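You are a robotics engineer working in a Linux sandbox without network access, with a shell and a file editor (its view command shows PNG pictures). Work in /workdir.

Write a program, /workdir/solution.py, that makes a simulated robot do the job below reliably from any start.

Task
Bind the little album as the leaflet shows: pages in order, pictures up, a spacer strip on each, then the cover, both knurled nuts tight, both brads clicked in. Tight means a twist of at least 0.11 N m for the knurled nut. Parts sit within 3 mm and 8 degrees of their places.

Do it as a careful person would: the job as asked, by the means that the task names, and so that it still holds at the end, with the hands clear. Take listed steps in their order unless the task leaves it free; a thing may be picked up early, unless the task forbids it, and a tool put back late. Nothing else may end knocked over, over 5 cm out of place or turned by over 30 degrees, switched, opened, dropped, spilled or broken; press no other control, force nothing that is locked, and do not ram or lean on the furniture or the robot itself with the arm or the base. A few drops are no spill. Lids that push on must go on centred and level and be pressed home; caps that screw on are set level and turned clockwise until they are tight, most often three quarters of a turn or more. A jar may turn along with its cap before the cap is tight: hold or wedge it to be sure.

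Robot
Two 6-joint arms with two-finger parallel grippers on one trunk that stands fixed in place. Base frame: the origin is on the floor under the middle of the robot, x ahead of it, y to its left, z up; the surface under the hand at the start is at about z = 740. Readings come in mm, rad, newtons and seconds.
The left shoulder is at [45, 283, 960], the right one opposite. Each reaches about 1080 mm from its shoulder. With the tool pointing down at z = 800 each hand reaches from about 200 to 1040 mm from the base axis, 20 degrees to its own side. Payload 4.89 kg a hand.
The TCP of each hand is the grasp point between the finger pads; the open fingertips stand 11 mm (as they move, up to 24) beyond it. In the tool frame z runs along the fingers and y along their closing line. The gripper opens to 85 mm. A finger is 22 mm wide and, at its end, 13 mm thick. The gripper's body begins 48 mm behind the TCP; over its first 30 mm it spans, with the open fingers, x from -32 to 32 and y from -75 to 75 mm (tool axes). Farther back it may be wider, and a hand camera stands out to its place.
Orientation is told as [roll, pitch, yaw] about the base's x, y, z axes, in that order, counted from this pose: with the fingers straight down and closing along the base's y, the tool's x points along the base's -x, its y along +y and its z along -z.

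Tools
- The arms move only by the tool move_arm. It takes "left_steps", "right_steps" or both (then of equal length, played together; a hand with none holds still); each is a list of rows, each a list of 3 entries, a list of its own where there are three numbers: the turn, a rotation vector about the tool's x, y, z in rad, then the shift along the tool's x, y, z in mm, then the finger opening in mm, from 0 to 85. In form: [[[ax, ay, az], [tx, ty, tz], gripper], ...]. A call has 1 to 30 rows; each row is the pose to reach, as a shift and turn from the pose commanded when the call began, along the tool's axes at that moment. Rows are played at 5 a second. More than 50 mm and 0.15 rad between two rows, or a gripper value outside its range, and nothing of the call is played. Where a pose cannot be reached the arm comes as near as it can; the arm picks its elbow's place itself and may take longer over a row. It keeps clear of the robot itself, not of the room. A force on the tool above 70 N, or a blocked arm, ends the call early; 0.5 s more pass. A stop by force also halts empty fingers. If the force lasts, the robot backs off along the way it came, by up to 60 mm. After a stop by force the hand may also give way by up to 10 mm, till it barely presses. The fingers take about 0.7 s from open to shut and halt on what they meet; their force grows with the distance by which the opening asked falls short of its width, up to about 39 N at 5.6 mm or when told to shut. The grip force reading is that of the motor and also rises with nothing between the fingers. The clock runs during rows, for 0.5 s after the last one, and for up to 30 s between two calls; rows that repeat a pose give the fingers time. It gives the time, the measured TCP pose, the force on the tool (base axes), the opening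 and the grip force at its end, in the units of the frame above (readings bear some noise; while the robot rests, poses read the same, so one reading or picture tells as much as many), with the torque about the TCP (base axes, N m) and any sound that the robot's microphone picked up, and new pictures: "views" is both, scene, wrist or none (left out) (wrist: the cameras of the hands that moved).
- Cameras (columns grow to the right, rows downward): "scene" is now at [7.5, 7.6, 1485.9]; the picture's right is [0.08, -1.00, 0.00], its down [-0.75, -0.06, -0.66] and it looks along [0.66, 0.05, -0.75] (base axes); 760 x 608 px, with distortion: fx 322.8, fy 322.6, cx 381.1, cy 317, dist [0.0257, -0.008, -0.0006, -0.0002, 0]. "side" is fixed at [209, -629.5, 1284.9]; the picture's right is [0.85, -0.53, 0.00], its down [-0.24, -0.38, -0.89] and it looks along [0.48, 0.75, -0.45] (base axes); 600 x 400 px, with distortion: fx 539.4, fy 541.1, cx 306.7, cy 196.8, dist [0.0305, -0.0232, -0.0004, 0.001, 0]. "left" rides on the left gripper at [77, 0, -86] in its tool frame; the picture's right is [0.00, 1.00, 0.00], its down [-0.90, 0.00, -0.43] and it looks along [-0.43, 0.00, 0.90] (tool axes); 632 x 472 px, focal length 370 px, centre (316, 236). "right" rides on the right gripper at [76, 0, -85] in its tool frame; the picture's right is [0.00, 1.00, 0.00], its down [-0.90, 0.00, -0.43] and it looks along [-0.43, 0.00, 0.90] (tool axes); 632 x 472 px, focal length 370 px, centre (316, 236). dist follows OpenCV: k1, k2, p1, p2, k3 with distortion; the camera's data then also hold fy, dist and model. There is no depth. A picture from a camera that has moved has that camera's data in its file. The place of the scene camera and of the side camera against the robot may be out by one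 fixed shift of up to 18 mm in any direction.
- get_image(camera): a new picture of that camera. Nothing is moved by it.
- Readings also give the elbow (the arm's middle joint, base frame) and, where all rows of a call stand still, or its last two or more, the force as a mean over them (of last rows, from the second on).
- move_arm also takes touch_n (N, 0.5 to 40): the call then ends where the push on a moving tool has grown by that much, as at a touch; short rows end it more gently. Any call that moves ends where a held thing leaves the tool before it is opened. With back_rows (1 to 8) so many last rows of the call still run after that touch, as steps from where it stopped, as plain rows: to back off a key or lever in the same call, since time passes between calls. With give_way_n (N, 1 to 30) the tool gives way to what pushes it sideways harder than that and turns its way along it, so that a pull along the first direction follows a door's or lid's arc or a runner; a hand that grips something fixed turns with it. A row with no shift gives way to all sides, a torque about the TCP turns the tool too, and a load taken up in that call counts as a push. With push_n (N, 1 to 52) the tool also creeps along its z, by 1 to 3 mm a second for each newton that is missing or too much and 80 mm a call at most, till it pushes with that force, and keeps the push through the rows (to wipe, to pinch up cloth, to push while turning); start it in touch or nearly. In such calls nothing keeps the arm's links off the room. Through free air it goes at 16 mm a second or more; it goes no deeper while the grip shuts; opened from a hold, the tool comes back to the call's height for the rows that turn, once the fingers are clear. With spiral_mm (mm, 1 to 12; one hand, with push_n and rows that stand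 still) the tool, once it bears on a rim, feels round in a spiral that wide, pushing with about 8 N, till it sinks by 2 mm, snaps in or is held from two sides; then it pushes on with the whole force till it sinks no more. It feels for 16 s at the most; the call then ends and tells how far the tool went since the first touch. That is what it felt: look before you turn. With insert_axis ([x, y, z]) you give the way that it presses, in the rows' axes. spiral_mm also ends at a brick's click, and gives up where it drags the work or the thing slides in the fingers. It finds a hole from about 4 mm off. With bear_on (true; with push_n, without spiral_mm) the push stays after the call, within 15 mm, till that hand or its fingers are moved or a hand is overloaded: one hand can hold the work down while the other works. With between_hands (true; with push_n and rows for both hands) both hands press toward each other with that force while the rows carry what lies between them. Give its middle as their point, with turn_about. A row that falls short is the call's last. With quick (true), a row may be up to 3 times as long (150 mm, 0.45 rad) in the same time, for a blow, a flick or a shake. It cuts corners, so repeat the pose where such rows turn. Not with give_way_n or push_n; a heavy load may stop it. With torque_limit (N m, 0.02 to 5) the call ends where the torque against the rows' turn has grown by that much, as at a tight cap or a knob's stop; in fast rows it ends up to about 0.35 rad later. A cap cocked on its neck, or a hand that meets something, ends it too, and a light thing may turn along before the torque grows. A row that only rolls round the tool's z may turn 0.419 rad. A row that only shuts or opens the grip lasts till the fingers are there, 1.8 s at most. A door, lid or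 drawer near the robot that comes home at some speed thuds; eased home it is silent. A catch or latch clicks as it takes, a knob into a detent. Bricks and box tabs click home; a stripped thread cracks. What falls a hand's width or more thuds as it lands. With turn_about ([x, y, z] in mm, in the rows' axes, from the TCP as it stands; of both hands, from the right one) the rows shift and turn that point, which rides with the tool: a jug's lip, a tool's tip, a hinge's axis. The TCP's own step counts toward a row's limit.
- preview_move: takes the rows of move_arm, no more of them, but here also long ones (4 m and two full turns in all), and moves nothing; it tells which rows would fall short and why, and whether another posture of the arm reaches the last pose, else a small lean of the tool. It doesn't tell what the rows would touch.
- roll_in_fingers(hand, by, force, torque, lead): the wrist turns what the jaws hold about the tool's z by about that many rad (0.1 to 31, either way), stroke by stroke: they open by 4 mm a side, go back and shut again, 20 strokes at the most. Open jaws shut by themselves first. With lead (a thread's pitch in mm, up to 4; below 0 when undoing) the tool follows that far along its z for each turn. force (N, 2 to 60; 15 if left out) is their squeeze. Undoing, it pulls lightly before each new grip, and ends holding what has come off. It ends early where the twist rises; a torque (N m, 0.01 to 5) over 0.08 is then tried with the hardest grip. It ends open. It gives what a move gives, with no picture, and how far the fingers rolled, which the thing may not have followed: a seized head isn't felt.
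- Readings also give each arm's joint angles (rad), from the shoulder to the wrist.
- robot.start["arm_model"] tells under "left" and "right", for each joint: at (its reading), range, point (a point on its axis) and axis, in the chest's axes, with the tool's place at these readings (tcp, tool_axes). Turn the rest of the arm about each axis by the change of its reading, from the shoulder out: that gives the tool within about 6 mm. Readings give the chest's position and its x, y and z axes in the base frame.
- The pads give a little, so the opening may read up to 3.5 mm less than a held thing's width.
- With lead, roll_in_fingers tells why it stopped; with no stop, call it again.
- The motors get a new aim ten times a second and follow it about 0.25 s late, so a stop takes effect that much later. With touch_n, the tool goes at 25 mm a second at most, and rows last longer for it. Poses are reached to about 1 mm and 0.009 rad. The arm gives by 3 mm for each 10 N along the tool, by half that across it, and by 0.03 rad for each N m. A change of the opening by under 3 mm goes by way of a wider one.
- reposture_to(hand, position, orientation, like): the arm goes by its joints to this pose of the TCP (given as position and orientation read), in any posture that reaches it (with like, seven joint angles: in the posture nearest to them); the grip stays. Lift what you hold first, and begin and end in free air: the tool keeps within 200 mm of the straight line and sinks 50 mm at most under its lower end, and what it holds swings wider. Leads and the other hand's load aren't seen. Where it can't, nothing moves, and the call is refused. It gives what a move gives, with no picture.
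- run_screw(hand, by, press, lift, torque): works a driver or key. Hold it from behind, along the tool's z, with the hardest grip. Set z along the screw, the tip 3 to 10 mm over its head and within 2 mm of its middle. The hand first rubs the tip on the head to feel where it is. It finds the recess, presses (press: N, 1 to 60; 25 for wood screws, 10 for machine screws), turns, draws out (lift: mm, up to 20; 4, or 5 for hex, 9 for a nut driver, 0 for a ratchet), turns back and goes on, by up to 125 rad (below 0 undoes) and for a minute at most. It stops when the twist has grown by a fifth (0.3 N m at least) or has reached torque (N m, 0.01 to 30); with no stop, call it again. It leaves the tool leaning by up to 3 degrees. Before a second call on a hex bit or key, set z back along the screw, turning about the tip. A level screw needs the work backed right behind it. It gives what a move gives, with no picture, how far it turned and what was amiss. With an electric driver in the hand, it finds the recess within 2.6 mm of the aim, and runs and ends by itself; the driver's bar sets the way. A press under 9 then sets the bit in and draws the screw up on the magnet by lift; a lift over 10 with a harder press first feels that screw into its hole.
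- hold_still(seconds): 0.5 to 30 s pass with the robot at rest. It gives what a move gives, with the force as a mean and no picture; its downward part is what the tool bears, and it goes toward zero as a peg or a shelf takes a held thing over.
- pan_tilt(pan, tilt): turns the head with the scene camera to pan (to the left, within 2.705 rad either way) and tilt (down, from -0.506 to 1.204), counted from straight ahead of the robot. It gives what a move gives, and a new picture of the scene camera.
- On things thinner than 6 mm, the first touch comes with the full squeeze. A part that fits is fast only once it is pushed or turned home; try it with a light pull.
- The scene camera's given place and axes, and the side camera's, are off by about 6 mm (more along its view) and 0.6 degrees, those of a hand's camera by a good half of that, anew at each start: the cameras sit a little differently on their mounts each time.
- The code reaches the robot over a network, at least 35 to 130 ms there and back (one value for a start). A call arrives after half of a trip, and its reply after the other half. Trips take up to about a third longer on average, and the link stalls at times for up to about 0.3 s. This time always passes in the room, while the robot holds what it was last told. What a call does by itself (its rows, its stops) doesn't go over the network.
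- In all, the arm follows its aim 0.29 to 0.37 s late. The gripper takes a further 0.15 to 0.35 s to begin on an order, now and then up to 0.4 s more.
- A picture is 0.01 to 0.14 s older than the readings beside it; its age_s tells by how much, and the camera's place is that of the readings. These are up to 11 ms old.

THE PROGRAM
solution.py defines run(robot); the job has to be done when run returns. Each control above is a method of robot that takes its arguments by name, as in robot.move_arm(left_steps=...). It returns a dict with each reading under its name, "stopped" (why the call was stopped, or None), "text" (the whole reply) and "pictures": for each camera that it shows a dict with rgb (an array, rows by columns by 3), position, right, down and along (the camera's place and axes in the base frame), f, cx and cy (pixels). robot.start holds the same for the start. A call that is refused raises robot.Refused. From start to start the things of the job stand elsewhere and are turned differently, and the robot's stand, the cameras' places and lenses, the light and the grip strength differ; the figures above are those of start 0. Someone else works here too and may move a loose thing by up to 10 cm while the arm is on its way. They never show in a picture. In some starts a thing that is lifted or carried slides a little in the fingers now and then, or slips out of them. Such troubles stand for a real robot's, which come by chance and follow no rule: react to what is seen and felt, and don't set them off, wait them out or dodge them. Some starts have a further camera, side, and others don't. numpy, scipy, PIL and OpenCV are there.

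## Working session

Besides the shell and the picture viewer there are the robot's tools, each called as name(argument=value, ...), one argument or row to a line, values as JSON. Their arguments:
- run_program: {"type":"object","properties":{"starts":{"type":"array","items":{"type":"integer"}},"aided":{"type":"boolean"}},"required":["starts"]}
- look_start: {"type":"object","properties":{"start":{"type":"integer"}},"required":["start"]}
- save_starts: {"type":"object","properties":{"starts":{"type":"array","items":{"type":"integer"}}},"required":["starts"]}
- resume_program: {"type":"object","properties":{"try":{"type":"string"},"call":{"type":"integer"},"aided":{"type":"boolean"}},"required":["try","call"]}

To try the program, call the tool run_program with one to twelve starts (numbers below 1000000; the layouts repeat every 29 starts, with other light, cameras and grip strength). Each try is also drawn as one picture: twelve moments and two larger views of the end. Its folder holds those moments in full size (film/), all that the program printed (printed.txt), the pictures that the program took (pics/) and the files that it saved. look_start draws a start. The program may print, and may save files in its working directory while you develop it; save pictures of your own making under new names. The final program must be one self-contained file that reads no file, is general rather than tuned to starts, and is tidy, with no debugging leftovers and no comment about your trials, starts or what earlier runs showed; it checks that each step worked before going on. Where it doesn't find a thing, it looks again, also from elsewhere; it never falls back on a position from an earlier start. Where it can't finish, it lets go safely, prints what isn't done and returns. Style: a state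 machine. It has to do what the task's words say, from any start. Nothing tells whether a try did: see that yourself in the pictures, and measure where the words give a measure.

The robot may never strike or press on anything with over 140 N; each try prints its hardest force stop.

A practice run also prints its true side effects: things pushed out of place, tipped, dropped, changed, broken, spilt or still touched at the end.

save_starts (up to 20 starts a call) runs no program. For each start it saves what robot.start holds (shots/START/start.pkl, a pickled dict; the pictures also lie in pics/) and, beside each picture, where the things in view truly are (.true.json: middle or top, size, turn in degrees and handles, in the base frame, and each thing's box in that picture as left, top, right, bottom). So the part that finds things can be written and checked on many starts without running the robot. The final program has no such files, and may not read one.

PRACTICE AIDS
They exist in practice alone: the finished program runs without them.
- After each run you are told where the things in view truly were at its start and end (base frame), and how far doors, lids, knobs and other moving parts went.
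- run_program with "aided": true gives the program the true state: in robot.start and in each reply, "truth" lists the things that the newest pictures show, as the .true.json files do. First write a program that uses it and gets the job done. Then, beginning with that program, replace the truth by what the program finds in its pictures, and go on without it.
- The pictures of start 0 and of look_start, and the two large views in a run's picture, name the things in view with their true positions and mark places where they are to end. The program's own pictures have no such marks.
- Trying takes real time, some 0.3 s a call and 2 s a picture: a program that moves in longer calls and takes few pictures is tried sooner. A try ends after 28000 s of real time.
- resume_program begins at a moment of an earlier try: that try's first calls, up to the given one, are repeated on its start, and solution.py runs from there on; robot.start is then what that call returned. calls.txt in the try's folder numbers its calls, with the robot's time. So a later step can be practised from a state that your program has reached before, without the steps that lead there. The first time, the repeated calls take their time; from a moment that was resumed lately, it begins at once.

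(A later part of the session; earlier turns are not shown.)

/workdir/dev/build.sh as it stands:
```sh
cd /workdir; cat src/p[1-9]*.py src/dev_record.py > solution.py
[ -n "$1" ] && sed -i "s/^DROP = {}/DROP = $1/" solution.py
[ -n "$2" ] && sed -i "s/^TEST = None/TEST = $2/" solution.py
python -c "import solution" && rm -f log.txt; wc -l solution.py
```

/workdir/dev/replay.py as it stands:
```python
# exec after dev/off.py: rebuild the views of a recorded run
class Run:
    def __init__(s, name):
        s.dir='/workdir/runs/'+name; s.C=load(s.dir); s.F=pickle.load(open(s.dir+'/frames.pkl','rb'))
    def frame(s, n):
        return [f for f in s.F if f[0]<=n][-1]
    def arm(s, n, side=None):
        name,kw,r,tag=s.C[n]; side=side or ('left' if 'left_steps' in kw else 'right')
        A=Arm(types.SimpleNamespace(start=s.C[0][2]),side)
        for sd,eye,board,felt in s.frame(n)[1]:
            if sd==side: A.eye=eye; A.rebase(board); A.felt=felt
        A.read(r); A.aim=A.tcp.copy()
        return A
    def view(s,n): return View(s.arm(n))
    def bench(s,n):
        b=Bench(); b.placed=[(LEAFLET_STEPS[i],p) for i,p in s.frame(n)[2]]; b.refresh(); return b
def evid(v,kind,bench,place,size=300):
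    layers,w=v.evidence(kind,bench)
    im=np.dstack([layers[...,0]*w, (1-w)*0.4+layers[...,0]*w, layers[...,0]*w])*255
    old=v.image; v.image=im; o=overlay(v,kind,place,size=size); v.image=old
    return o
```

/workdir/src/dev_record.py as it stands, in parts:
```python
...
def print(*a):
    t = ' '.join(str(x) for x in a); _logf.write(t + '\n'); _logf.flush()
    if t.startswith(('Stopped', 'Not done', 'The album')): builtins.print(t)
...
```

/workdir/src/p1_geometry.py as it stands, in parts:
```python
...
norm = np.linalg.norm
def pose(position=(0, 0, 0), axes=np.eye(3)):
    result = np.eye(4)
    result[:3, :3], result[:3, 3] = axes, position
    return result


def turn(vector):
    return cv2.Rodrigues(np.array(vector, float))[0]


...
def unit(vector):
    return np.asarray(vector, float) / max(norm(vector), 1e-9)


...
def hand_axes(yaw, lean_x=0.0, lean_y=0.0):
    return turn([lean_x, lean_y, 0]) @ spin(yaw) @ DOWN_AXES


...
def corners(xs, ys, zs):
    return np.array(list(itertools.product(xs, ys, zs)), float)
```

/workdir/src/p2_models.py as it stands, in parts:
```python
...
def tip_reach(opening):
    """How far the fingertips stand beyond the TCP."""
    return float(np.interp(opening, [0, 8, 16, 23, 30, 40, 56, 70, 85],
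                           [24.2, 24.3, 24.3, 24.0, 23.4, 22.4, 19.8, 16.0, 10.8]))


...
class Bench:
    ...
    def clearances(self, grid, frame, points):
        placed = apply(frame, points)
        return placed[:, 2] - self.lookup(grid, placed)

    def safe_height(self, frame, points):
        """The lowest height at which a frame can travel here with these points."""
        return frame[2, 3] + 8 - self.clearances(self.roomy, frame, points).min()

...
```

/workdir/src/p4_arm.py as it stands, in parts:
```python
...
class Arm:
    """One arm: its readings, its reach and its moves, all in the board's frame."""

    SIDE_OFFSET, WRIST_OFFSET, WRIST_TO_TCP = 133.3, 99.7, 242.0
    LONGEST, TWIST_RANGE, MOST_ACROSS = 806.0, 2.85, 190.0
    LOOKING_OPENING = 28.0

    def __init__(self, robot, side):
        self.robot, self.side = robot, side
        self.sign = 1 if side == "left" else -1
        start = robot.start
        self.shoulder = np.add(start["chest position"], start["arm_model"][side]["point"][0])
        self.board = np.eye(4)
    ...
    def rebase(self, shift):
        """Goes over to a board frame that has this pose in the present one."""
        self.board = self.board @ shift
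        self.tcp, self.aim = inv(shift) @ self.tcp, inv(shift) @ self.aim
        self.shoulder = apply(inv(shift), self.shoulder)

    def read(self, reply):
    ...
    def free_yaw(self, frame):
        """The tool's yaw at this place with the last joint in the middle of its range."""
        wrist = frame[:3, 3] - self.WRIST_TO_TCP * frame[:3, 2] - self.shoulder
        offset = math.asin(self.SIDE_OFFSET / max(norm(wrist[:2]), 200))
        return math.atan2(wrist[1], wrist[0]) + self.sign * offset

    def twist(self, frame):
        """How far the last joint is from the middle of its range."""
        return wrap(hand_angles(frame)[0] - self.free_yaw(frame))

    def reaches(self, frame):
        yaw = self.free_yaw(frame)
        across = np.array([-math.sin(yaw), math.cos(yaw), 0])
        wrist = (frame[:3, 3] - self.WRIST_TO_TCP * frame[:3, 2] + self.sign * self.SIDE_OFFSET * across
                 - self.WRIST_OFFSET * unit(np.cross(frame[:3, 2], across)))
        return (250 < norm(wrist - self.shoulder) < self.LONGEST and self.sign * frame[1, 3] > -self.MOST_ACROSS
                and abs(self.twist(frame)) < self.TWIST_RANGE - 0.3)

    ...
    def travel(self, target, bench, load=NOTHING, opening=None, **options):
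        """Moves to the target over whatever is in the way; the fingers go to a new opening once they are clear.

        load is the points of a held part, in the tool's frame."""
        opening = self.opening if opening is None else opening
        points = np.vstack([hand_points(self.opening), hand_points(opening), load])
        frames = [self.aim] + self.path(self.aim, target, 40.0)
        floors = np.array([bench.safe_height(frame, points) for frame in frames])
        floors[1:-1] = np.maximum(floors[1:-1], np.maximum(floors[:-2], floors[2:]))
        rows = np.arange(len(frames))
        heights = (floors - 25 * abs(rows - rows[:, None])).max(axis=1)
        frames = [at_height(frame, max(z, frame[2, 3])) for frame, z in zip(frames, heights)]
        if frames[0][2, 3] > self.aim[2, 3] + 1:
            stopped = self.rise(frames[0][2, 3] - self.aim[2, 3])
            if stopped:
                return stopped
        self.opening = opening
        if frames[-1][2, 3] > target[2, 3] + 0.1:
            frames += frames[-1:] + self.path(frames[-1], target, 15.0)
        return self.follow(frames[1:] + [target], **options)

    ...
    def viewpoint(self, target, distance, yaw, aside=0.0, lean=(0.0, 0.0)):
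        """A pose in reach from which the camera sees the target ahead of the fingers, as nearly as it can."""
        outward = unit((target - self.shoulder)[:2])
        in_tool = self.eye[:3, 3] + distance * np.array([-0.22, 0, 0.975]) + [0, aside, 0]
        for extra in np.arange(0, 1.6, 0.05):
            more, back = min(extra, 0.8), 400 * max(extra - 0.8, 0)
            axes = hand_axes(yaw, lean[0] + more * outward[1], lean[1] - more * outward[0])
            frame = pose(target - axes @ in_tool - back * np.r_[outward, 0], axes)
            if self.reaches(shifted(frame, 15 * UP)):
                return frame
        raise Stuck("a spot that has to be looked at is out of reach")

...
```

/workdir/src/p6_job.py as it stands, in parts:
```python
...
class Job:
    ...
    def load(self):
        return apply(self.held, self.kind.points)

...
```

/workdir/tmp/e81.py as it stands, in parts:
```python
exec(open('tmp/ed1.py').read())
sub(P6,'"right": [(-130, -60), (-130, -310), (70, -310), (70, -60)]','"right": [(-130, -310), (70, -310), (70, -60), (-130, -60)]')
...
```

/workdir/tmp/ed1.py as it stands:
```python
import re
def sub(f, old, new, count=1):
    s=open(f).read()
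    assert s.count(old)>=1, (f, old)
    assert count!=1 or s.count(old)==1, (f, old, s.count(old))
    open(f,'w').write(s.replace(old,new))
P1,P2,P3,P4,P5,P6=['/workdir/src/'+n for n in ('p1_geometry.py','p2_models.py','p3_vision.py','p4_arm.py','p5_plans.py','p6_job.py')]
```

run_program(
  starts=[33,62,91,41,40,45,50,53],
  aided=true,
)

```text
start 33: the program ran to its end; ended at 322 s after 108 calls; force stops 0; side effects: none; picture: runs/032_start33/film.png
truly, at the start (base frame, mm): red page middle [601.0, 200.0, 761.0], turned -90.0 degrees; spacer strip middle [531.0, -465.0, 749.0], turned -40.0 degrees; yellow page middle [498.0, 57.0, 761.0], turned -90.0 degrees; spacer strip middle [414.0, -112.0, 742.0], turned 93.0 degrees; blue page middle [704.0, 57.0, 761.0], turned -90.0 degrees; spacer strip middle [685.0, -485.0, 748.0], turned -80.0 degrees; green page middle [498.0, 200.0, 761.0], turned -90.0 degrees; spacer strip middle [614.0, -398.0, 751.0], turned -76.0 degrees; purple page middle [601.0, 57.0, 761.0], turned -90.0 degrees; spacer strip middle [723.0, -197.0, 760.0], turned -107.0 degrees; front cover middle [704.0, 200.0, 761.0], turned -90.0 degrees; knurled nut middle [577.0, -171.0, 755.0], turned 60.0 degrees; knurled nut middle [480.0, -121.0, 755.0], turned -17.0 degrees; daisy brad middle [757.0, -357.0, 757.0], turned -149.0 degrees; daisy brad middle [453.0, -428.0, 757.0], turned 136.0 degrees; back cover middle [633.0, -95.0, 778.0], turned -90.0 degrees
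truly, at the end (base frame, mm): red page middle [632.0, -97.0, 758.0], turned -90.0 degrees; spacer strip middle [529.0, -467.0, 749.0], turned -38.0 degrees; yellow page middle [632.0, -96.0, 765.0], turned -90.0 degrees; spacer strip middle [415.0, -405.0, 742.0], turned 92.0 degrees; blue page middle [702.0, 56.0, 761.0], turned -90.0 degrees; spacer strip middle [684.0, -487.0, 748.0], turned -79.0 degrees; green page middle [496.0, 199.0, 761.0], turned -90.0 degrees; spacer strip middle [612.0, -399.0, 751.0], turned -76.0 degrees; purple page middle [599.0, 56.0, 761.0], turned -90.0 degrees; spacer strip middle [652.0, -96.0, 760.0], turned -90.0 degrees; front cover middle [702.0, 199.0, 761.0], turned -90.0 degrees; knurled nut middle [575.0, -172.0, 755.0], turned 60.0 degrees; knurled nut middle [478.0, -122.0, 755.0], turned -17.0 degrees; daisy brad middle [755.0, -359.0, 757.0], turned -149.0 degrees; daisy brad middle [451.0, -429.0, 757.0], turned 136.0 degrees; folded teal baby t-shirt middle [608.0, -756.0, 770.0], turned -89.0 degrees
Stopped in FIND: a spot that has to be looked at is out of reach
Not done: spacer strip, blue page, spacer strip, green page, spacer strip, purple page, spacer strip, front cover, knurled nut, knurled nut, daisy brad, daisy brad

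start 62: the program ran to its end; ended at 320 s after 120 calls; force stops 0; side effects: none; picture: runs/032_start62/film.png
truly, at the start (base frame, mm): red page middle [601.0, 200.0, 761.0], turned -90.0 degrees; spacer strip middle [531.0, -465.0, 749.0], turned -40.0 degrees; yellow page middle [498.0, 57.0, 761.0], turned -90.0 degrees; spacer strip middle [414.0, -112.0, 742.0], turned 93.0 degrees; blue page middle [704.0, 57.0, 761.0], turned -90.0 degrees; spacer strip middle [685.0, -485.0, 748.0], turned -80.0 degrees; green page middle [498.0, 200.0, 761.0], turned -90.0 degrees; spacer strip middle [614.0, -398.0, 751.0], turned -76.0 degrees; purple page middle [601.0, 57.0, 761.0], turned -90.0 degrees; spacer strip middle [723.0, -197.0, 760.0], turned -107.0 degrees; front cover middle [704.0, 200.0, 761.0], turned -90.0 degrees; knurled nut middle [577.0, -171.0, 755.0], turned 60.0 degrees; knurled nut middle [480.0, -121.0, 755.0], turned -17.0 degrees; daisy brad middle [757.0, -357.0, 757.0], turned -149.0 degrees; daisy brad middle [453.0, -428.0, 757.0], turned 136.0 degrees; back cover middle [633.0, -95.0, 778.0], turned -90.0 degrees
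truly, at the end (base frame, mm): red page middle [632.0, -96.0, 758.0], turned -90.0 degrees; spacer strip middle [531.0, -465.0, 749.0], turned -40.0 degrees; yellow page middle [632.0, -96.0, 765.0], turned -89.0 degrees; spacer strip middle [415.0, -416.0, 742.0], turned 93.0 degrees; blue page middle [704.0, 57.0, 761.0], turned -90.0 degrees; spacer strip middle [685.0, -485.0, 748.0], turned -80.0 degrees; green page middle [498.0, 200.0, 761.0], turned -90.0 degrees; spacer strip middle [614.0, -398.0, 751.0], turned -76.0 degrees; purple page middle [601.0, 57.0, 761.0], turned -90.0 degrees; spacer strip middle [652.0, -96.0, 760.0], turned -90.0 degrees; front cover middle [704.0, 200.0, 761.0], turned -90.0 degrees; knurled nut middle [577.0, -171.0, 755.0], turned 60.0 degrees; knurled nut middle [480.0, -121.0, 755.0], turned -17.0 degrees; daisy brad middle [757.0, -357.0, 757.0], turned -149.0 degrees; daisy brad middle [453.0, -428.0, 757.0], turned 136.0 degrees; folded teal baby t-shirt middle [607.0, -756.0, 770.0], turned -89.0 degrees
Stopped in FIND: a spot that has to be looked at is out of reach
Not done: spacer strip, blue page, spacer strip, green page, spacer strip, purple page, spacer strip, front cover, knurled nut, knurled nut, daisy brad, daisy brad

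start 91: the program ran to its end; ended at 333 s after 115 calls; force stops 0; side effects: none; picture: runs/032_start91/film.png
truly, at the start (base frame, mm): red page middle [601.0, 200.0, 761.0], turned -90.0 degrees; spacer strip middle [531.0, -465.0, 749.0], turned -40.0 degrees; yellow page middle [498.0, 57.0, 761.0], turned -90.0 degrees; spacer strip middle [414.0, -112.0, 742.0], turned 93.0 degrees; blue page middle [704.0, 57.0, 761.0], turned -90.0 degrees; spacer strip middle [685.0, -485.0, 748.0], turned -80.0 degrees; green page middle [498.0, 200.0, 761.0], turned -90.0 degrees; spacer strip middle [614.0, -398.0, 751.0], turned -76.0 degrees; purple page middle [601.0, 57.0, 761.0], turned -90.0 degrees; spacer strip middle [723.0, -197.0, 760.0], turned -107.0 degrees; front cover middle [704.0, 200.0, 761.0], turned -90.0 degrees; knurled nut middle [577.0, -171.0, 755.0], turned 60.0 degrees; knurled nut middle [480.0, -121.0, 755.0], turned -17.0 degrees; daisy brad middle [757.0, -357.0, 757.0], turned -149.0 degrees; daisy brad middle [453.0, -428.0, 757.0], turned 136.0 degrees; back cover middle [633.0, -95.0, 778.0], turned -90.0 degrees
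truly, at the end (base frame, mm): red page middle [631.0, -97.0, 758.0], turned -90.0 degrees; spacer strip middle [530.0, -468.0, 749.0], turned -38.0 degrees; yellow page middle [631.0, -98.0, 765.0], turned -90.0 degrees; spacer strip middle [414.0, -406.0, 742.0], turned 93.0 degrees; blue page middle [703.0, 55.0, 761.0], turned -90.0 degrees; spacer strip middle [684.0, -487.0, 748.0], turned -80.0 degrees; green page middle [497.0, 198.0, 761.0], turned -90.0 degrees; spacer strip middle [613.0, -400.0, 751.0], turned -76.0 degrees; purple page middle [600.0, 55.0, 761.0], turned -90.0 degrees; spacer strip middle [651.0, -97.0, 760.0], turned -90.0 degrees; front cover middle [703.0, 198.0, 761.0], turned -90.0 degrees; knurled nut middle [576.0, -173.0, 755.0], turned 60.0 degrees; knurled nut middle [479.0, -123.0, 755.0], turned -17.0 degrees; daisy brad middle [756.0, -359.0, 757.0], turned -149.0 degrees; daisy brad middle [452.0, -430.0, 757.0], turned 136.0 degrees; folded teal baby t-shirt middle [607.0, -756.0, 770.0], turned -89.0 degrees
Stopped in FIND: a spot that has to be looked at is out of reach
Not done: spacer strip, blue page, spacer strip, green page, spacer strip, purple page, spacer strip, front cover, knurled nut, knurled nut, daisy brad, daisy brad

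start 41: the program ran to its end; ended at 1069 s after 464 calls; force stops 0; side effects: none; picture: runs/032_start41/film.png
truly, at the start (base frame, mm): red page middle [651.0, 250.0, 761.0], turned -90.0 degrees; spacer strip middle [507.0, -169.0, 751.0], turned 71.0 degrees; yellow page middle [548.0, 107.0, 761.0], turned -90.0 degrees; spacer strip middle [586.0, -13.0, 751.0], turned 154.0 degrees; blue page middle [754.0, 107.0, 761.0], turned -90.0 degrees; spacer strip middle [731.0, -265.0, 751.0], turned -90.0 degrees; green page middle [548.0, 250.0, 761.0], turned -90.0 degrees; spacer strip middle [736.0, -151.0, 760.0], turned 174.0 degrees; purple page middle [651.0, 107.0, 761.0], turned -90.0 degrees; spacer strip middle [528.0, -209.0, 760.0], turned 81.0 degrees; front cover middle [754.0, 250.0, 761.0], turned -90.0 degrees; knurled nut middle [761.0, -125.0, 755.0], turned -80.0 degrees; knurled nut middle [480.0, -307.0, 755.0], turned 99.0 degrees; daisy brad middle [528.0, -365.0, 757.0], turned -148.0 degrees; daisy brad middle [570.0, -339.0, 757.0], turned 103.0 degrees; back cover middle [683.0, -45.0, 778.0], turned -90.0 degrees
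truly, at the end (base frame, mm): red page middle [681.0, -43.0, 758.0], turned -90.0 degrees; spacer strip middle [699.0, -45.0, 774.0], turned 90.0 degrees; yellow page middle [680.0, -45.0, 765.0], turned -90.0 degrees; spacer strip middle [699.0, -45.0, 760.0], turned 90.0 degrees; blue page middle [680.0, -43.0, 772.0], turned -91.0 degrees; spacer strip middle [700.0, -44.0, 788.0], turned -90.0 degrees; green page middle [681.0, -45.0, 779.0], turned -90.0 degrees; spacer strip middle [699.0, -43.0, 767.0], turned -90.0 degrees; purple page middle [681.0, -45.0, 786.0], turned -90.0 degrees; spacer strip middle [699.0, -43.0, 781.0], turned 90.0 degrees; front cover middle [680.0, -45.0, 792.0], turned -90.0 degrees; knurled nut middle [700.0, -80.0, 801.0], turned -153.0 degrees; knurled nut middle [700.0, -8.0, 801.0], turned 3.0 degrees; daisy brad middle [666.0, -4.0, 798.0], turned -150.0 degrees; daisy brad middle [666.0, -86.0, 798.0], turned 152.0 degrees; folded teal baby t-shirt middle [657.0, -706.0, 770.0], turned -89.0 degrees
The album is bound.

start 40: the program ran to its end; ended at 1006 s after 441 calls; force stops 0; side effects: none; picture: runs/032_start40/film.png
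truly, at the start (base frame, mm): red page middle [651.0, 300.0, 761.0], turned -90.0 degrees; spacer strip middle [801.0, -309.0, 751.0], turned -68.0 degrees; yellow page middle [548.0, 157.0, 761.0], turned -90.0 degrees; spacer strip middle [565.0, 21.0, 751.0], turned 143.0 degrees; blue page middle [754.0, 157.0, 761.0], turned -90.0 degrees; spacer strip middle [632.0, -387.0, 747.0], turned 36.0 degrees; green page middle [548.0, 300.0, 761.0], turned -90.0 degrees; spacer strip middle [770.0, 19.0, 751.0], turned 123.0 degrees; purple page middle [651.0, 157.0, 761.0], turned -90.0 degrees; spacer strip middle [673.0, -263.0, 751.0], turned 58.0 degrees; front cover middle [754.0, 300.0, 761.0], turned -90.0 degrees; knurled nut middle [784.0, -124.0, 755.0], turned 9.0 degrees; knurled nut middle [733.0, -364.0, 748.0], turned -97.0 degrees; daisy brad middle [597.0, -80.0, 757.0], turned 180.0 degrees; daisy brad middle [518.0, -59.0, 757.0], turned 92.0 degrees; album project board middle [643.0, 5.0, 750.0], turned -90.0 degrees
truly, at the end (base frame, mm): red page middle [680.0, 6.0, 758.0], turned -90.0 degrees; spacer strip middle [700.0, 8.0, 781.0], turned -90.0 degrees; yellow page middle [680.0, 7.0, 765.0], turned -90.0 degrees; spacer strip middle [699.0, 8.0, 767.0], turned 90.0 degrees; blue page middle [680.0, 7.0, 772.0], turned -90.0 degrees; spacer strip middle [701.0, 6.0, 788.0], turned 90.0 degrees; green page middle [679.0, 7.0, 779.0], turned -91.0 degrees; spacer strip middle [699.0, 7.0, 760.0], turned 90.0 degrees; purple page middle [681.0, 7.0, 786.0], turned -90.0 degrees; spacer strip middle [699.0, 6.0, 774.0], turned 90.0 degrees; front cover middle [680.0, 7.0, 793.0], turned -90.0 degrees; knurled nut middle [700.0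, 43.0, 801.0], turned -89.0 degrees; knurled nut middle [699.0, -29.0, 801.0], turned -65.0 degrees; daisy brad middle [666.0, -34.0, 798.0], turned 150.0 degrees; daisy brad middle [666.0, 48.0, 798.0], turned 90.0 degrees; folded teal baby t-shirt middle [657.0, -656.0, 770.0], turned -89.0 degrees
The album is bound.

start 45: the program ran to its end; ended at 993 s after 438 calls; force stops 0; side effects: none; picture: runs/032_start45/film.png
truly, at the start (base frame, mm): red page middle [651.0, 350.0, 761.0], turned -90.0 degrees; spacer strip middle [551.0, 69.0, 751.0], turned 25.0 degrees; yellow page middle [548.0, 207.0, 761.0], turned -90.0 degrees; spacer strip middle [591.0, -323.0, 747.0], turned -21.0 degrees; blue page middle [754.0, 207.0, 761.0], turned -90.0 degrees; spacer strip middle [758.0, -283.0, 751.0], turned 49.0 degrees; green page middle [548.0, 350.0, 761.0], turned -90.0 degrees; spacer strip middle [482.0, -165.0, 751.0], turned 102.0 degrees; purple page middle [651.0, 207.0, 761.0], turned -90.0 degrees; spacer strip middle [676.0, -205.0, 751.0], turned 53.0 degrees; front cover middle [754.0, 350.0, 761.0], turned -90.0 degrees; knurled nut middle [615.0, -2.0, 755.0], turned -26.0 degrees; knurled nut middle [818.0, -184.0, 748.0], turned -5.0 degrees; daisy brad middle [549.0, -179.0, 757.0], turned -89.0 degrees; daisy brad middle [507.0, -290.0, 757.0], turned -73.0 degrees; back cover middle [683.0, 55.0, 778.0], turned -90.0 degrees
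truly, at the end (base frame, mm): red page middle [684.0, 54.0, 758.0], turned -90.0 degrees; spacer strip middle [703.0, 53.0, 760.0], turned 90.0 degrees; yellow page middle [684.0, 55.0, 765.0], turned -90.0 degrees; spacer strip middle [704.0, 54.0, 788.0], turned 90.0 degrees; blue page middle [683.0, 54.0, 772.0], turned -90.0 degrees; spacer strip middle [703.0, 53.0, 781.0], turned 90.0 degrees; green page middle [684.0, 54.0, 779.0], turned -89.0 degrees; spacer strip middle [703.0, 54.0, 774.0], turned 90.0 degrees; purple page middle [683.0, 55.0, 786.0], turned -90.0 degrees; spacer strip middle [703.0, 55.0, 767.0], turned 90.0 degrees; front cover middle [684.0, 53.0, 792.0], turned -90.0 degrees; knurled nut middle [704.0, 90.0, 801.0], turned -127.0 degrees; knurled nut middle [704.0, 18.0, 801.0], turned -105.0 degrees; daisy brad middle [670.0, 12.0, 798.0], turned -90.0 degrees; daisy brad middle [670.0, 94.0, 798.0], turned -90.0 degrees; folded teal baby t-shirt middle [657.0, -606.0, 770.0], turned -89.0 degrees
The album is bound.

start 50: the program ran to its end; ended at 905 s after 383 calls; force stops 0; side effects: none; picture: runs/032_start50/film.png
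truly, at the start (base frame, mm): red page middle [601.0, 250.0, 761.0], turned -90.0 degrees; spacer strip middle [630.0, -458.0, 742.0], turned 54.0 degrees; yellow page middle [498.0, 107.0, 761.0], turned -90.0 degrees; spacer strip middle [489.0, -32.0, 751.0], turned -122.0 degrees; blue page middle [704.0, 107.0, 761.0], turned -90.0 degrees; spacer strip middle [448.0, -321.0, 751.0], turned 53.0 degrees; green page middle [498.0, 250.0, 761.0], turned -90.0 degrees; spacer strip middle [536.0, -86.0, 751.0], turned 146.0 degrees; purple page middle [601.0, 107.0, 761.0], turned -90.0 degrees; spacer strip middle [722.0, -362.0, 751.0], turned -119.0 degrees; front cover middle [704.0, 250.0, 761.0], turned -90.0 degrees; knurled nut middle [693.0, -249.0, 755.0], turned -16.0 degrees; knurled nut middle [626.0, -265.0, 755.0], turned 75.0 degrees; daisy brad middle [612.0, -143.0, 757.0], turned 3.0 degrees; daisy brad middle [589.0, -227.0, 757.0], turned 11.0 degrees; album leaflet middle [877.0, 12.0, 873.0], turned -92.0 degrees
truly, at the end (base frame, mm): red page middle [632.0, -45.0, 758.0], turned -90.0 degrees; spacer strip middle [653.0, -45.0, 788.0], turned 90.0 degrees; yellow page middle [633.0, -45.0, 765.0], turned -90.0 degrees; spacer strip middle [652.0, -45.0, 767.0], turned -90.0 degrees; blue page middle [633.0, -45.0, 772.0], turned -90.0 degrees; spacer strip middle [653.0, -44.0, 781.0], turned 90.0 degrees; green page middle [632.0, -44.0, 779.0], turned -90.0 degrees; spacer strip middle [652.0, -44.0, 760.0], turned 90.0 degrees; purple page middle [633.0, -44.0, 786.0], turned -90.0 degrees; spacer strip middle [653.0, -44.0, 774.0], turned -90.0 degrees; front cover middle [633.0, -44.0, 792.0], turned -90.0 degrees; knurled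 nut middle [652.0, -8.0, 801.0], turned -118.0 degrees; knurled nut middle [653.0, -80.0, 801.0], turned 27.0 degrees; daisy brad middle [619.0, -85.0, 798.0], turned -30.0 degrees; daisy brad middle [619.0, -3.0, 798.0], turned 30.0 degrees; folded teal baby t-shirt middle [607.0, -706.0, 770.0], turned -89.0 degrees
The album is bound.

start 53: the program ran to its end; ended at 1247 s after 413 calls; force stops 0; side effects: none; picture: runs/032_start53/film.png
truly, at the start (base frame, mm): red page middle [801.0, 200.0, 761.0], turned -90.0 degrees; spacer strip middle [807.0, -470.0, 749.0], turned -65.0 degrees; yellow page middle [698.0, 57.0, 761.0], turned -90.0 degrees; spacer strip middle [917.0, -92.0, 751.0], turned -65.0 degrees; blue page middle [904.0, 57.0, 761.0], turned -90.0 degrees; spacer strip middle [704.0, -241.0, 756.0], turned -112.0 degrees; green page middle [698.0, 200.0, 761.0], turned -90.0 degrees; spacer strip middle [895.0, -293.0, 757.0], turned 143.0 degrees; purple page middle [801.0, 57.0, 761.0], turned -90.0 degrees; spacer strip middle [932.0, -392.0, 751.0], turned -169.0 degrees; front cover middle [904.0, 200.0, 761.0], turned -90.0 degrees; knurled nut middle [701.0, -446.0, 755.0], turned -174.0 degrees; knurled nut middle [941.0, -271.0, 755.0], turned 77.0 degrees; daisy brad middle [680.0, -149.0, 757.0], turned -132.0 degrees; daisy brad middle [904.0, -473.0, 748.0], turned -130.0 degrees; album project board middle [793.0, -95.0, 750.0], turned -90.0 degrees
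truly, at the end (base frame, mm): red page middle [884.0, -77.0, 762.0], turned -67.0 degrees; spacer strip middle [807.0, -470.0, 749.0], turned -65.0 degrees; yellow page middle [886.0, -79.0, 769.0], turned -65.0 degrees; spacer strip middle [903.0, -69.0, 762.0], turned 115.0 degrees; blue page middle [887.0, -77.0, 775.0], turned -66.0 degrees; spacer strip middle [904.0, -69.0, 769.0], turned -66.0 degrees; green page middle [840.0, -94.0, 773.0], turned -89.0 degrees; spacer strip middle [905.0, -69.0, 776.0], turned -66.0 degrees; purple page middle [801.0, 58.0, 761.0], turned -90.0 degrees; spacer strip middle [932.0, -391.0, 751.0], turned -169.0 degrees; front cover middle [904.0, 201.0, 761.0], turned -90.0 degrees; knurled nut middle [701.0, -445.0, 755.0], turned -174.0 degrees; knurled nut middle [941.0, -270.0, 755.0], turned 77.0 degrees; daisy brad middle [680.0, -148.0, 757.0], turned -132.0 degrees; daisy brad middle [904.0, -473.0, 748.0], turned -130.0 degrees; folded teal baby t-shirt middle [808.0, -756.0, 770.0], turned -89.0 degrees
Stopped in SURVEY: no green page was found
Not done: green page, spacer strip, purple page, spacer strip, front cover, knurled nut, knurled nut, daisy brad, daisy brad
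```

```bash
cd /workdir; python dev/brief.py 032_start53 | cut -c1-420 | head -20; grep -n "^[A-Z]" runs/032_start53/log.txt | sed -n 25,60p | tr '\n' ';'
```

```text
== 032_start53
LOC CAL 
#20 red: F SURVEY F P C St K (-0.100 [-0.36 -0.32] -0.002 0.949) 
#49 spacer: F P ASIDE F P C St K (0.000 [-0.19 0.13] -0.004 0.994) 
#85 yellow: F P C St @K (-0.200 [ 1.29 -1.79] 0.013 0.970) 
#110 spacer: F ~0.09 P ASIDE F P C St @K B-0.7,0.6 (-0.400 [ 0.78 -0.46] 0.009 0.992) 
#144 blue: F P C St K (-0.800 [-0.91 -1.27] 0.004 0.929) 
#168 spacer: F ~0.89 P ASIDE F P C St K (-0.500 [ 0.36 -0.02] -0.002 0.993) 
#201 green: F P C St @@K (6.800 [19.5 4.53] 0.196 0.504) F ~0.01 ~0.02 P C St @@@K (3.000 [-4.74 -8.1 ] 0.108 0.765) F ~0.33 P F ~0.39 P C St @@@K (3.100 [-5.62 -9.7 ] 0.135 0.846) F ~0.35 P C St @@@K (0.400 [-10.05 2.36] 0.326 0.781) F ~0.43 P F ~0.50 PUSH F ~0.48 P ASIDE F P C St @@@K (1.600 [8.29 0.66] -0.007 0.828) F ~0.38 F SURVEY F ~0.38 F SURVEY F ~0.39 F SURVEY F ~0.41 ~0.39 F SURVEY F ~0.38 F SURVEY Tracebac
137:PLAN yellow page #88;139:PICK yellow page #88;148:CARRY yellow page #95;154:STACK yellow page #99;161:CHECK yellow page #105;169:NEXT_STEP yellow page #110;170:FIND spacer strip #110;174:PLAN spacer strip #112;176:PICK spacer strip #112;184:SET_ASIDE spacer strip #118;189:FIND spacer strip #122;194:PLAN spacer strip #125;196:PICK spacer strip #125;203:CARRY spacer strip #130;209:STACK spacer strip #134;215:CHECK spacer strip #139;223:NEXT_STEP spacer strip #144;224:FIND blue page #144;229:PLAN blue page #147;231:PICK blue page #147;240:CARRY blue page #154;246:STACK blue page #158;251:CHECK blue page #162;260:NEXT_STEP blue page #168;261:FIND spacer strip #168;265:PLAN spacer strip #170;267:PICK spacer strip #170;274:SET_ASIDE spacer strip #175;281:FIND spacer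 strip #181;286:PLAN spacer strip #184;288:PICK spacer strip #184;297:CARRY spacer strip #191;302:STACK spacer strip #194;305:CHECK spacer strip #196;313:NEXT_STEP spacer strip #201;314:FIND green page #201;
```

View /workdir/runs/032_start53/film.png

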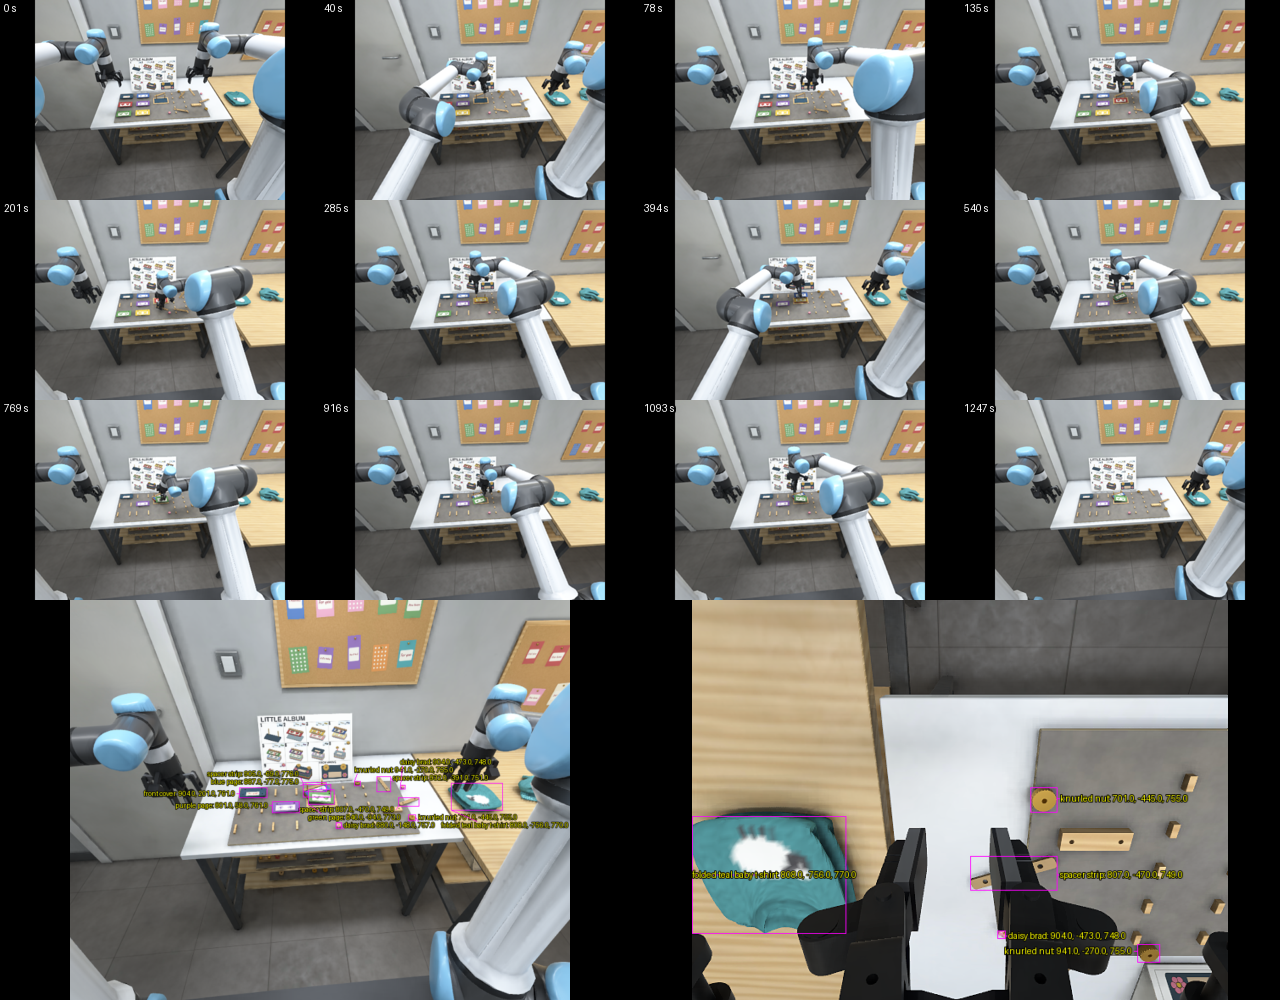

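```bash
cd /workdir; sed -n 314,372p runs/032_start53/log.txt | cut -c1-260; python dev/rec.py runs/032_start53 4 0.5 - 200-236
```

```text
FIND green page #201
   #201 t483 r n15 g28  [632.6, -529.9, 970.1] [0.002, 0.004, -0.002] w 27.7 0.0 F [-0.3, -0.5, -0.2] Tz 0.01 
   #202 t486 l n13 g28 {'views': 'wrist'} [752.5, 170.2, 882.9] [0.002, 0.003, -1.576] w 28.1 0.0 F [-0.6, -0.5, 0.6] Tz 0.02 
   #203 t488 l n4 g28 {'views': 'wrist'} [643.9, 171.7, 880.1] [0.002, 0.001, -1.565] w 28.1 0.0 F [0.3, 0.7, 0.6] Tz -0.02 
 * seen green page at [-133.72  295.39   10.6 ] yaw 0.00 tilt 0.00 level True agr 0.97
PLAN green page #204
 * plan left at [-133.73  298.22   24.56] ang [-1.57 -0.2  -0.  ] w 56.0 open 68.0 cost 3.0 -> seat [ 0.   0.  28.1] yaw 0.00 tilt 0.00
PICK green page #204
   #204 t493 l n4 g68 {'views': 'wrist'} [698.7, 203.6, 801.5] [-0.002, -0.194, -1.568] w 68.0 0.0 F [-0.5, 0.7, 0.3] Tz -0.03 
 * before [-0.26  0.37  0.  ] 0.001 0.967
   #205 t494 l n2 g68  [697.6, 204.7, 801.6] [-0.002, -0.201, -1.567] w 68.0 0.1 F [0.1, 0.1, -0.4] Tz -0.05 
   #206 t497 l n10 g68 {'touch_n': 3} [697.1, 207.1, 771.6] [-0.004, -0.201, -1.567] w 68.0 0.0 F [-0.7, 0.7, -0.6] Tz 0.0 
   #207 t498 l n2 g68  [697.0, 205.3, 773.6] [0.007, -0.203, -1.569] w 68.0 0.1 F [0.0, -0.2, -0.3] Tz -0.01 
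   #208 t499 l n2 g68  [697.9, 204.1, 772.7] [-0.002, -0.201, -1.567] w 68.0 0.1 F [-0.4, -0.7, 0.6] Tz -0.02 
   #209 t500 l n2 g68  [699.0, 203.9, 773.7] [-0.002, -0.201, -1.567] w 68.0 0.0 F [-1.1, 0.2, -0.1] Tz -0.05 
   #210 t502 l n1 g48  [699.0, 203.9, 773.8] [-0.002, -0.201, -1.567] w 56.1 35.2 F [0.4, -0.3, 0.5] Tz 0.01 
CARRY green page #211
   #211 t504 l n2 g48  [698.1, 204.0, 793.4] [-0.004, -0.201, -1.567] w 56.1 35.1 F [0.1, -1.4, -0.6] Tz 0.04 
   #212 t506 l n10 g48 {'views': 'wrist'} [829.6, -93.4, 831.5] [0.002, -0.199, -1.569] w 56.1 35.1 F [0.6, -0.1, 0.5] Tz -0.01 
 * in hand [-0.05  0.05 -0.  ] 0.007 0.927 3890.081 3839.123
   #213 t508 l n2 g48  [832.9, -91.6, 831.4] [0.002, -0.199, -1.569] w 56.1 35.7 F [0.5, -0.3, -0.6] Tz 0.0 
   #214 t509 l n2 g48  [832.9, -90.6, 830.4] [0.002, -0.199, -1.569] w 56.1 35.0 F [-0.1, -0.2, 0.1] Tz -0.03 
STACK green page #215
   #215 t510 l n13 g48 {'touch_n': 4} [834.0, -90.4, 823.2] [0.002, -0.201, -1.569] w 56.1 35.1 F [0.5, -0.4, 1.2] Tz -0.01 ['stopped in row 5 (left hand): the force on the tool changed by as much as was asked; the commanded pose now li']
   #216 t512 l n5 g48 {'push_n': 6, 'insert_axis': [0.1996, 0.002, 0.9799]} [834.6, -90.3, 823.2] [0.009, -0.201, -1.571] w 56.1 35.1 F [-1.9, 1.0, 7.4] Tz 0.02 
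   #217 t513 l n11 g48 {'touch_n': 4} [833.8, -90.4, 823.0] [0.005, -0.203, -1.569] w 56.1 35.3 F [0.6, 0.9, 1.2] Tz 0.05 ['stopped in row 3 (left hand): the force on the tool changed by as much as was asked; the commanded pose now li']
   #218 t516 l n5 g48 {'push_n': 6, 'insert_axis': [0.1996, -0.0088, 0.9798], 'spiral_mm': 3} [832.9, -89.6, 812.3] [0.001, -0.199, -1.574] w 56.1 35.4 F [-0.3, -0.1, 0.6] Tz 0.0 ['the left tool went since the first touch: [0.0, 0.2, -10.3]', 'stopped in row 5
   #219 t517 l n7 g48 {'touch_n': 4} [833.2, -89.6, 812.2] [0.001, -0.199, -1.576] w 56.1 35.2 F [-0.8, 0.0, 1.2] Tz 0.02 ['stopped in row 3 (left hand): the force on the tool changed by as much as was asked; the commanded pose now li']
   #220 t523 l n5 g48 {'push_n': 6, 'insert_axis': [0.1977, -0.001, 0.9803], 'spiral_mm': 3} [831.2, -91.4, 791.9] [0.002, -0.194, -1.576] w 56.1 35.0 F [0.4, 0.4, 0.8] Tz -0.02 ['the left tool went since the first touch: [-2.0, -1.7, -19.9]', 'stopped in row 
   #221 t524 l n1 g64  [831.2, -91.4, 792.0] [0.002, -0.192, -1.576] w 63.8 0.0 F [-0.5, 0.0, 0.6] Tz 0.03 
CHECK green page #222
   #222 t526 l n2 g64  [832.5, -91.6, 811.2] [0.002, -0.192, -1.576] w 63.8 0.1 F [0.5, -1.1, -0.7] Tz 0.0 
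   #223 t529 l n14 g64  [631.6, 345.4, 970.6] [0.003, 0.002, 0.005] w 63.8 0.1 F [0.2, 0.5, 0.5] Tz -0.02 
   #224 t533 r n14 g0  [856.7, -91.8, 843.4] [0.004, -0.002, 1.569] w 0.0 29.2 F [0.2, -0.2, -0.6] Tz 0.02 
   #225 t536 r n16 g0 {'touch_n': 3} [854.9, -93.3, 810.1] [0.004, -0.002, 1.569] w 0.0 28.6 F [-0.2, 0.1, 0.4] Tz 0.02 ['stopped in row 15 (right hand): the force on the tool changed by as much as was asked; the commanded pose now ']
   #226 t538 r n5 g0 {'push_n': 8} [855.4, -93.2, 809.8] [0.002, -0.002, 1.569] w 0.0 26.1 F [-1.7, -0.9, 7.5] Tz 0.02 
   #227 t539 r n1 g0  [855.4, -93.2, 810.5] [0.004, 0.0, 1.569] w 0.0 29.3 F [0.0, -0.6, 0.3] Tz 0.0 
   #228 t540 r n4 g28 {'views': 'wrist'} [833.0, -59.4, 876.7] [0.004, 0.0, 1.569] w 27.9 0.0 F [0.0, 0.3, 0.0] Tz -0.03 
 * board [ 0.2   0.02 -0.   -0.08] 64 1.000
 * check green page 6.800 [19.5   4.53] 0.196 0.504
FIND green page #229
   #229 t542 r n3 g28 {'views': 'wrist'} [777.3, -64.3, 906.2] [0.004, -0.002, 1.569] w 27.9 0.0 F [0.7, -0.8, 0.4] Tz 0.01 
   #230 t544 r n4 g28 {'views': 'wrist'} [881.4, -68.2, 912.2] [-0.04, -0.016, 1.571] w 27.9 0.0 F [-0.7, -0.6, 0.3] Tz -0.01 
 * seen green page at [25.49  5.18 32.58] yaw 0.48 tilt 0.01 level False agr 0.93
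   #231 t552 r n19 g28 {'views': 'wrist'} [907.3, -80.3, 910.3] [0.094, -0.035, -0.841] w 27.9 0.0 F [0.8, 0.0, 0.1] Tz 0.0 
   #232 t553 r n4 g28 {'views': 'wrist'} [836.8, -148.3, 903.6] [0.003, -0.001, -0.84] w 27.9 0.1 F [-1.1, 1.0, -0.5] Tz -0.01 
 * seen green page at [25.89  5.9  32.49] yaw 0.47 tilt 0.02 level False agr 0.94
PLAN green page #233
 * plan right at [26.09  6.15 48.69] ang [-1.1  -0.02  0.01] w 56.0 open 68.0 cost 0.5 -> seat [ 0.   0.  28.1] yaw 0.00 tilt 0.00
PICK green page #233
   #233 t560 r n6 g68 {'views': 'wrist'} [858.5, -87.9, 832.1] [-0.019, -0.007, -1.098] w 67.8 0.0 F [-0.6, 1.2, 0.2] Tz -0.03 
 * before [-0.2   0.15  0.  ] 0.001 0.918
   #234 t562 r n2 g68  [858.5, -88.2, 831.2] [-0.019, -0.007, -1.096] w 67.8 0.0 F [0.0, 1.1, 0.1] Tz 0.01 
   #235 t565 r n12 g68 {'touch_n': 3} [858.3, -88.3, 798.8] [-0.019, -0.007, -1.096] w 67.8 0.1 F [-0.1, -0.3, -0.3] Tz 0.04 
   #236 t566 r n2 g68  [858.5, -88.2, 797.9] [-0.019, -0.007, -1.096] w 67.8 0.0 F [-0.4, 0.5, -0.1] Tz 0.0 
   #237 t568 r n1 g48  [858.5, -88.2, 798.0] [-0.019, -0.005, -1.096] w 56.2 35.5 F [0.7, 0.2, -0.2] Tz -0.03 
CARRY green page #238
   #238 t569 r n3 g48  [859.3, -87.5, 836.6] [-0.021, -0.005, -1.096] w 56.2 35.0 F [0.5, -0.5, -0.4] Tz -0.03 
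   #239 t571 r n5 g48 {'views': 'wrist'} [832.1, -95.8, 832.8] [-0.003, -0.004, -1.569] w 56.2 35.6 F [1.2, 0.0, -0.6] Tz 0.0 
```

View /workdir/tmp/m.png

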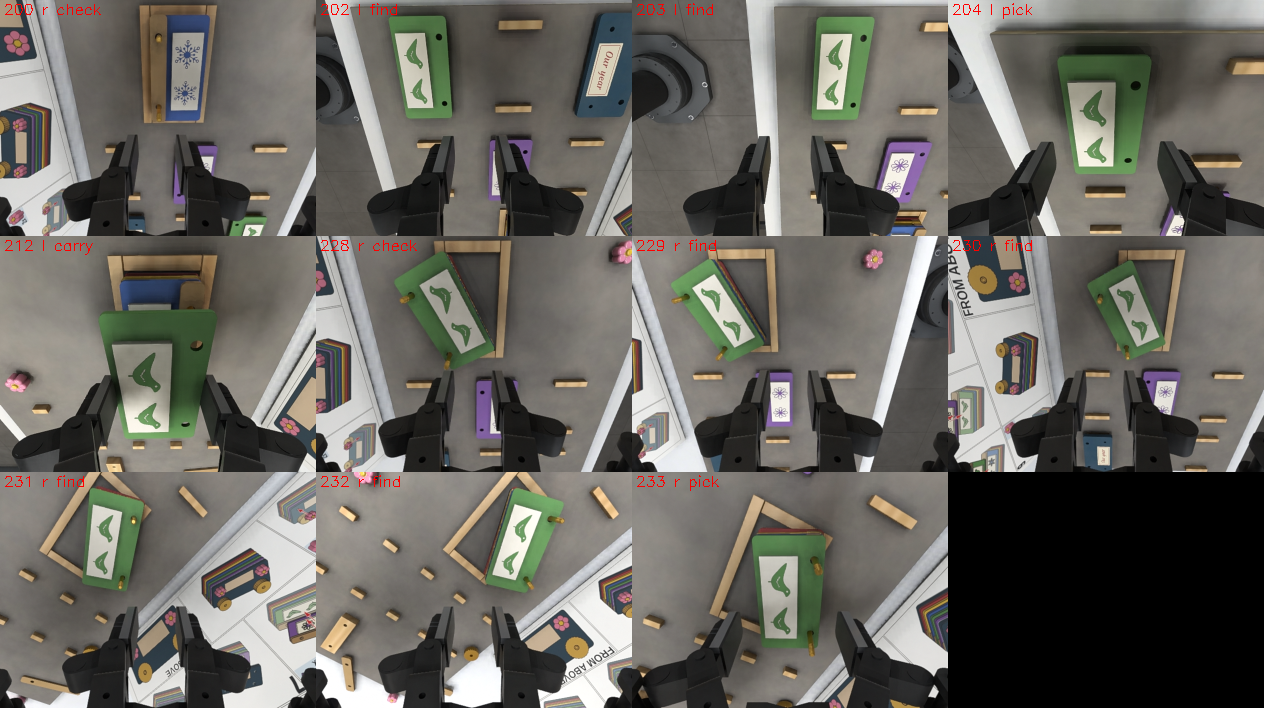

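```bash
cd /workdir; tail -22 runs/032_start62/log.txt | cut -c1-200 | head -12; cat > tmp/t83.py <<'EOF'
exec(open('/workdir/dev/off.py').read()); exec(open('/workdir/dev/replay.py').read())
R=Run('032_start53'); A=R.arm(222); b=R.bench(222)
rows=R.C[223][1]['left_steps']; fr=[A.aim]+[A.aim@pose(t,turn(r)) for r,t,g in rows[:3]]
pts=np.vstack([corners(np.linspace(-11,11,23),s*(32+np.linspace(0,12,13)),[tip_reach(64)]) for s in(-1,1)])
for k in range(2):
  for s in np.linspace(0,1,9):
    f=pose(fr[k][:3,3]*(1-s)+fr[k+1][:3,3]*s,fr[k][:3,:3]); print(k,s,f[:3,3],'%.1f'%b.clearances(b.fixed,f,pts).min())
R=Run('032_start62'); n=len(R.C)-6; A=R.arm(n,'right'); c=np.array([-219,-325,-7.])
for aside in(-55,55):
  for yaw in (-1.57,1.57):
    f=pose(c-hand_axes(yaw)@(A.eye[:3,3]+210*np.array([-0.22,0,0.975])+[0,aside,15]),hand_axes(yaw))
    y=A.free_yaw(f); ac=np.array([-math.sin(y),math.cos(y),0])
    w=f[:3,3]-242*f[:3,2]+A.sign*133.3*ac-99.7*unit(np.cross(f[:3,2],ac))
    print(aside,yaw,f[:3,3],norm(w-A.shoulder),A.twist(f),A.reaches(f))
EOF
python tmp/t83.py
```

```text
   #119 t317 r n14 g28 {'views': 'wrist'} [470.8, -465.1, 874.2] [-0.002, -0.004, -1.508] w 27.8 0.1 F [0.1, 0.3, -0.5] Tz 0.02 
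Traceback (most recent call last):
  File "solution.py", line 1856, in g
    try: return f(self)
                ~^^^^^^
  File "solution.py", line 1555, in find
    views, yaw = self.close_views(guess)
                 ~~~~~~~~~~~~~~~~^^^^^^^
  File "solution.py", line 1544, in close_views
    return [arm.look(self.bench, centre, distance, yaw, aside, (-y, x)) for aside in (-55, 55)], yaw
            ~~~~~~~~^^^^^^^^^^^^^^^^^^^^^^^^^^^^^^^^^^^^^^^^^^^^^^^^^^^
  File "solution.py", line 1039, in look
0 0.0 [ 0.33  2.24 62.3 ] 38.1
0 0.125 [-1.66  6.44 65.2 ] 41.0
0 0.25 [-3.65 10.64 68.11] 22.3
0 0.375 [-5.63 14.85 71.01] 25.2
0 0.5 [-7.62 19.05 73.91] 28.1
0 0.625 [-9.61 23.25 76.82] 31.0
0 0.75 [-11.6   27.45  79.72] 2.4
0 0.875 [-13.59  31.65  82.62] 5.3
0 1.0 [-15.58  35.85  85.53] 9.0
1 0.0 [-15.58  35.85  85.53] 9.0
1 0.125 [-17.49  40.06  85.54] 9.8
1 0.25 [-19.41  44.27  85.54] 10.5
1 0.375 [-21.32  48.47  85.55] 11.3
1 0.5 [-23.23  52.68  85.56] 40.9
1 0.625 [-25.15  56.89  85.57] 41.6
1 0.75 [-27.06  61.1   85.58] 42.4
1 0.875 [-28.97  65.3   85.59] 62.8
1 1.0 [-30.89  69.51  85.59] 63.6
-55 -1.57 [-164.1  -356.77  121.1 ] 325.4923397835315 -1.1624597036226705 True
-55 1.57 [-273.84 -293.14  121.1 ] 227.8645939586329 1.9213280615560766 False
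55 -1.57 [-274.1  -356.86  121.1 ] 227.55148222728872 -1.0055531515332197 False
55 1.57 [-163.85 -293.23  121.1 ] 325.8154591925788 1.8220918750936281 True
```

```bash
cd /workdir; cat > tmp/e82.py <<'EOF'
exec(open('tmp/ed1.py').read())
sub(P4,'''        floors = np.array([bench.safe_height(frame, points) for frame in frames])
        floors[1:-1] = np.maximum(floors[1:-1], np.maximum(floors[:-2], floors[2:]))
''','''        floors = ndimage.maximum_filter1d([bench.safe_height(frame, points) for frame in frames], 3, mode="nearest")
        floors[1:-1] += 3
''')
sub(P4,"LONGEST, TWIST_RANGE, MOST_ACROSS = 806.0, 2.85, 190.0","SHORTEST, LONGEST, TWIST_RANGE, MOST_ACROSS = 220.0, 806.0, 2.85, 190.0")
sub(P4,"return (250 < norm(","return (self.SHORTEST < norm(")
sub(P4,"for extra in np.arange(0, 1.6, 0.05):","for extra in np.r_[0:1.6:0.05, -0.1:-0.7:-0.1]:")
EOF
python tmp/e82.py; sh dev/build.sh; python - <<'EOF'
import pickle
st=pickle.load(open('/workdir/shots/4/start.pkl','rb')); print(st['arm_model']['right']['range'])
EOF
cat > tmp/t84.py <<'EOF'
# is there a viewpoint for every spot on the table, in every stand?
exec(open('/workdir/dev/off.py').read())
st=pickle.load(open('shots/4/start.pkl','rb'))
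for B in [(633,-95),(633,105),(833,-95),(833,105)]:
    arms=[Arm(types.SimpleNamespace(start=st),x) for x in('right','left')]
    for a in arms: a.rebase(pose([*B,749]))
    bad=[];n=0
    for x,y in itertools.product(range(-245,250,70),range(-500,481,70)):
        a=arms[int(y>70)]; c=np.array([x,y,0.]); mid=a.free_yaw(pose(c,hand_axes(0)))
        for d,yaw in [(210,mid+k) for k in(-1.82,-0.8,0,0.8,1.82)]+[(180,k) for k in(0,.8,-.8)]:
            for aside in(-55,55):
                n+=1
                try: a.viewpoint(c,d,yaw,aside)
                except Stuck: bad.append((x,y,d,round(yaw-mid,1)))
    print(B,n,len(bad),bad[:6])
EOF
python tmp/t84.py
```

```text
1921 solution.py
[[-2.96706, 2.96706], [-1.65806, 1.95477], [0.0, 0.0], [0.03491, 2.86234], [-1.15192, 4.76475], [-2.96706, 2.96706], [-3.05433, 3.05433]]
(633, -95) 1920 0 []
(633, 105) 1920 0 []
(833, -95) 1920 0 []
(833, 105) 1920 0 []
```

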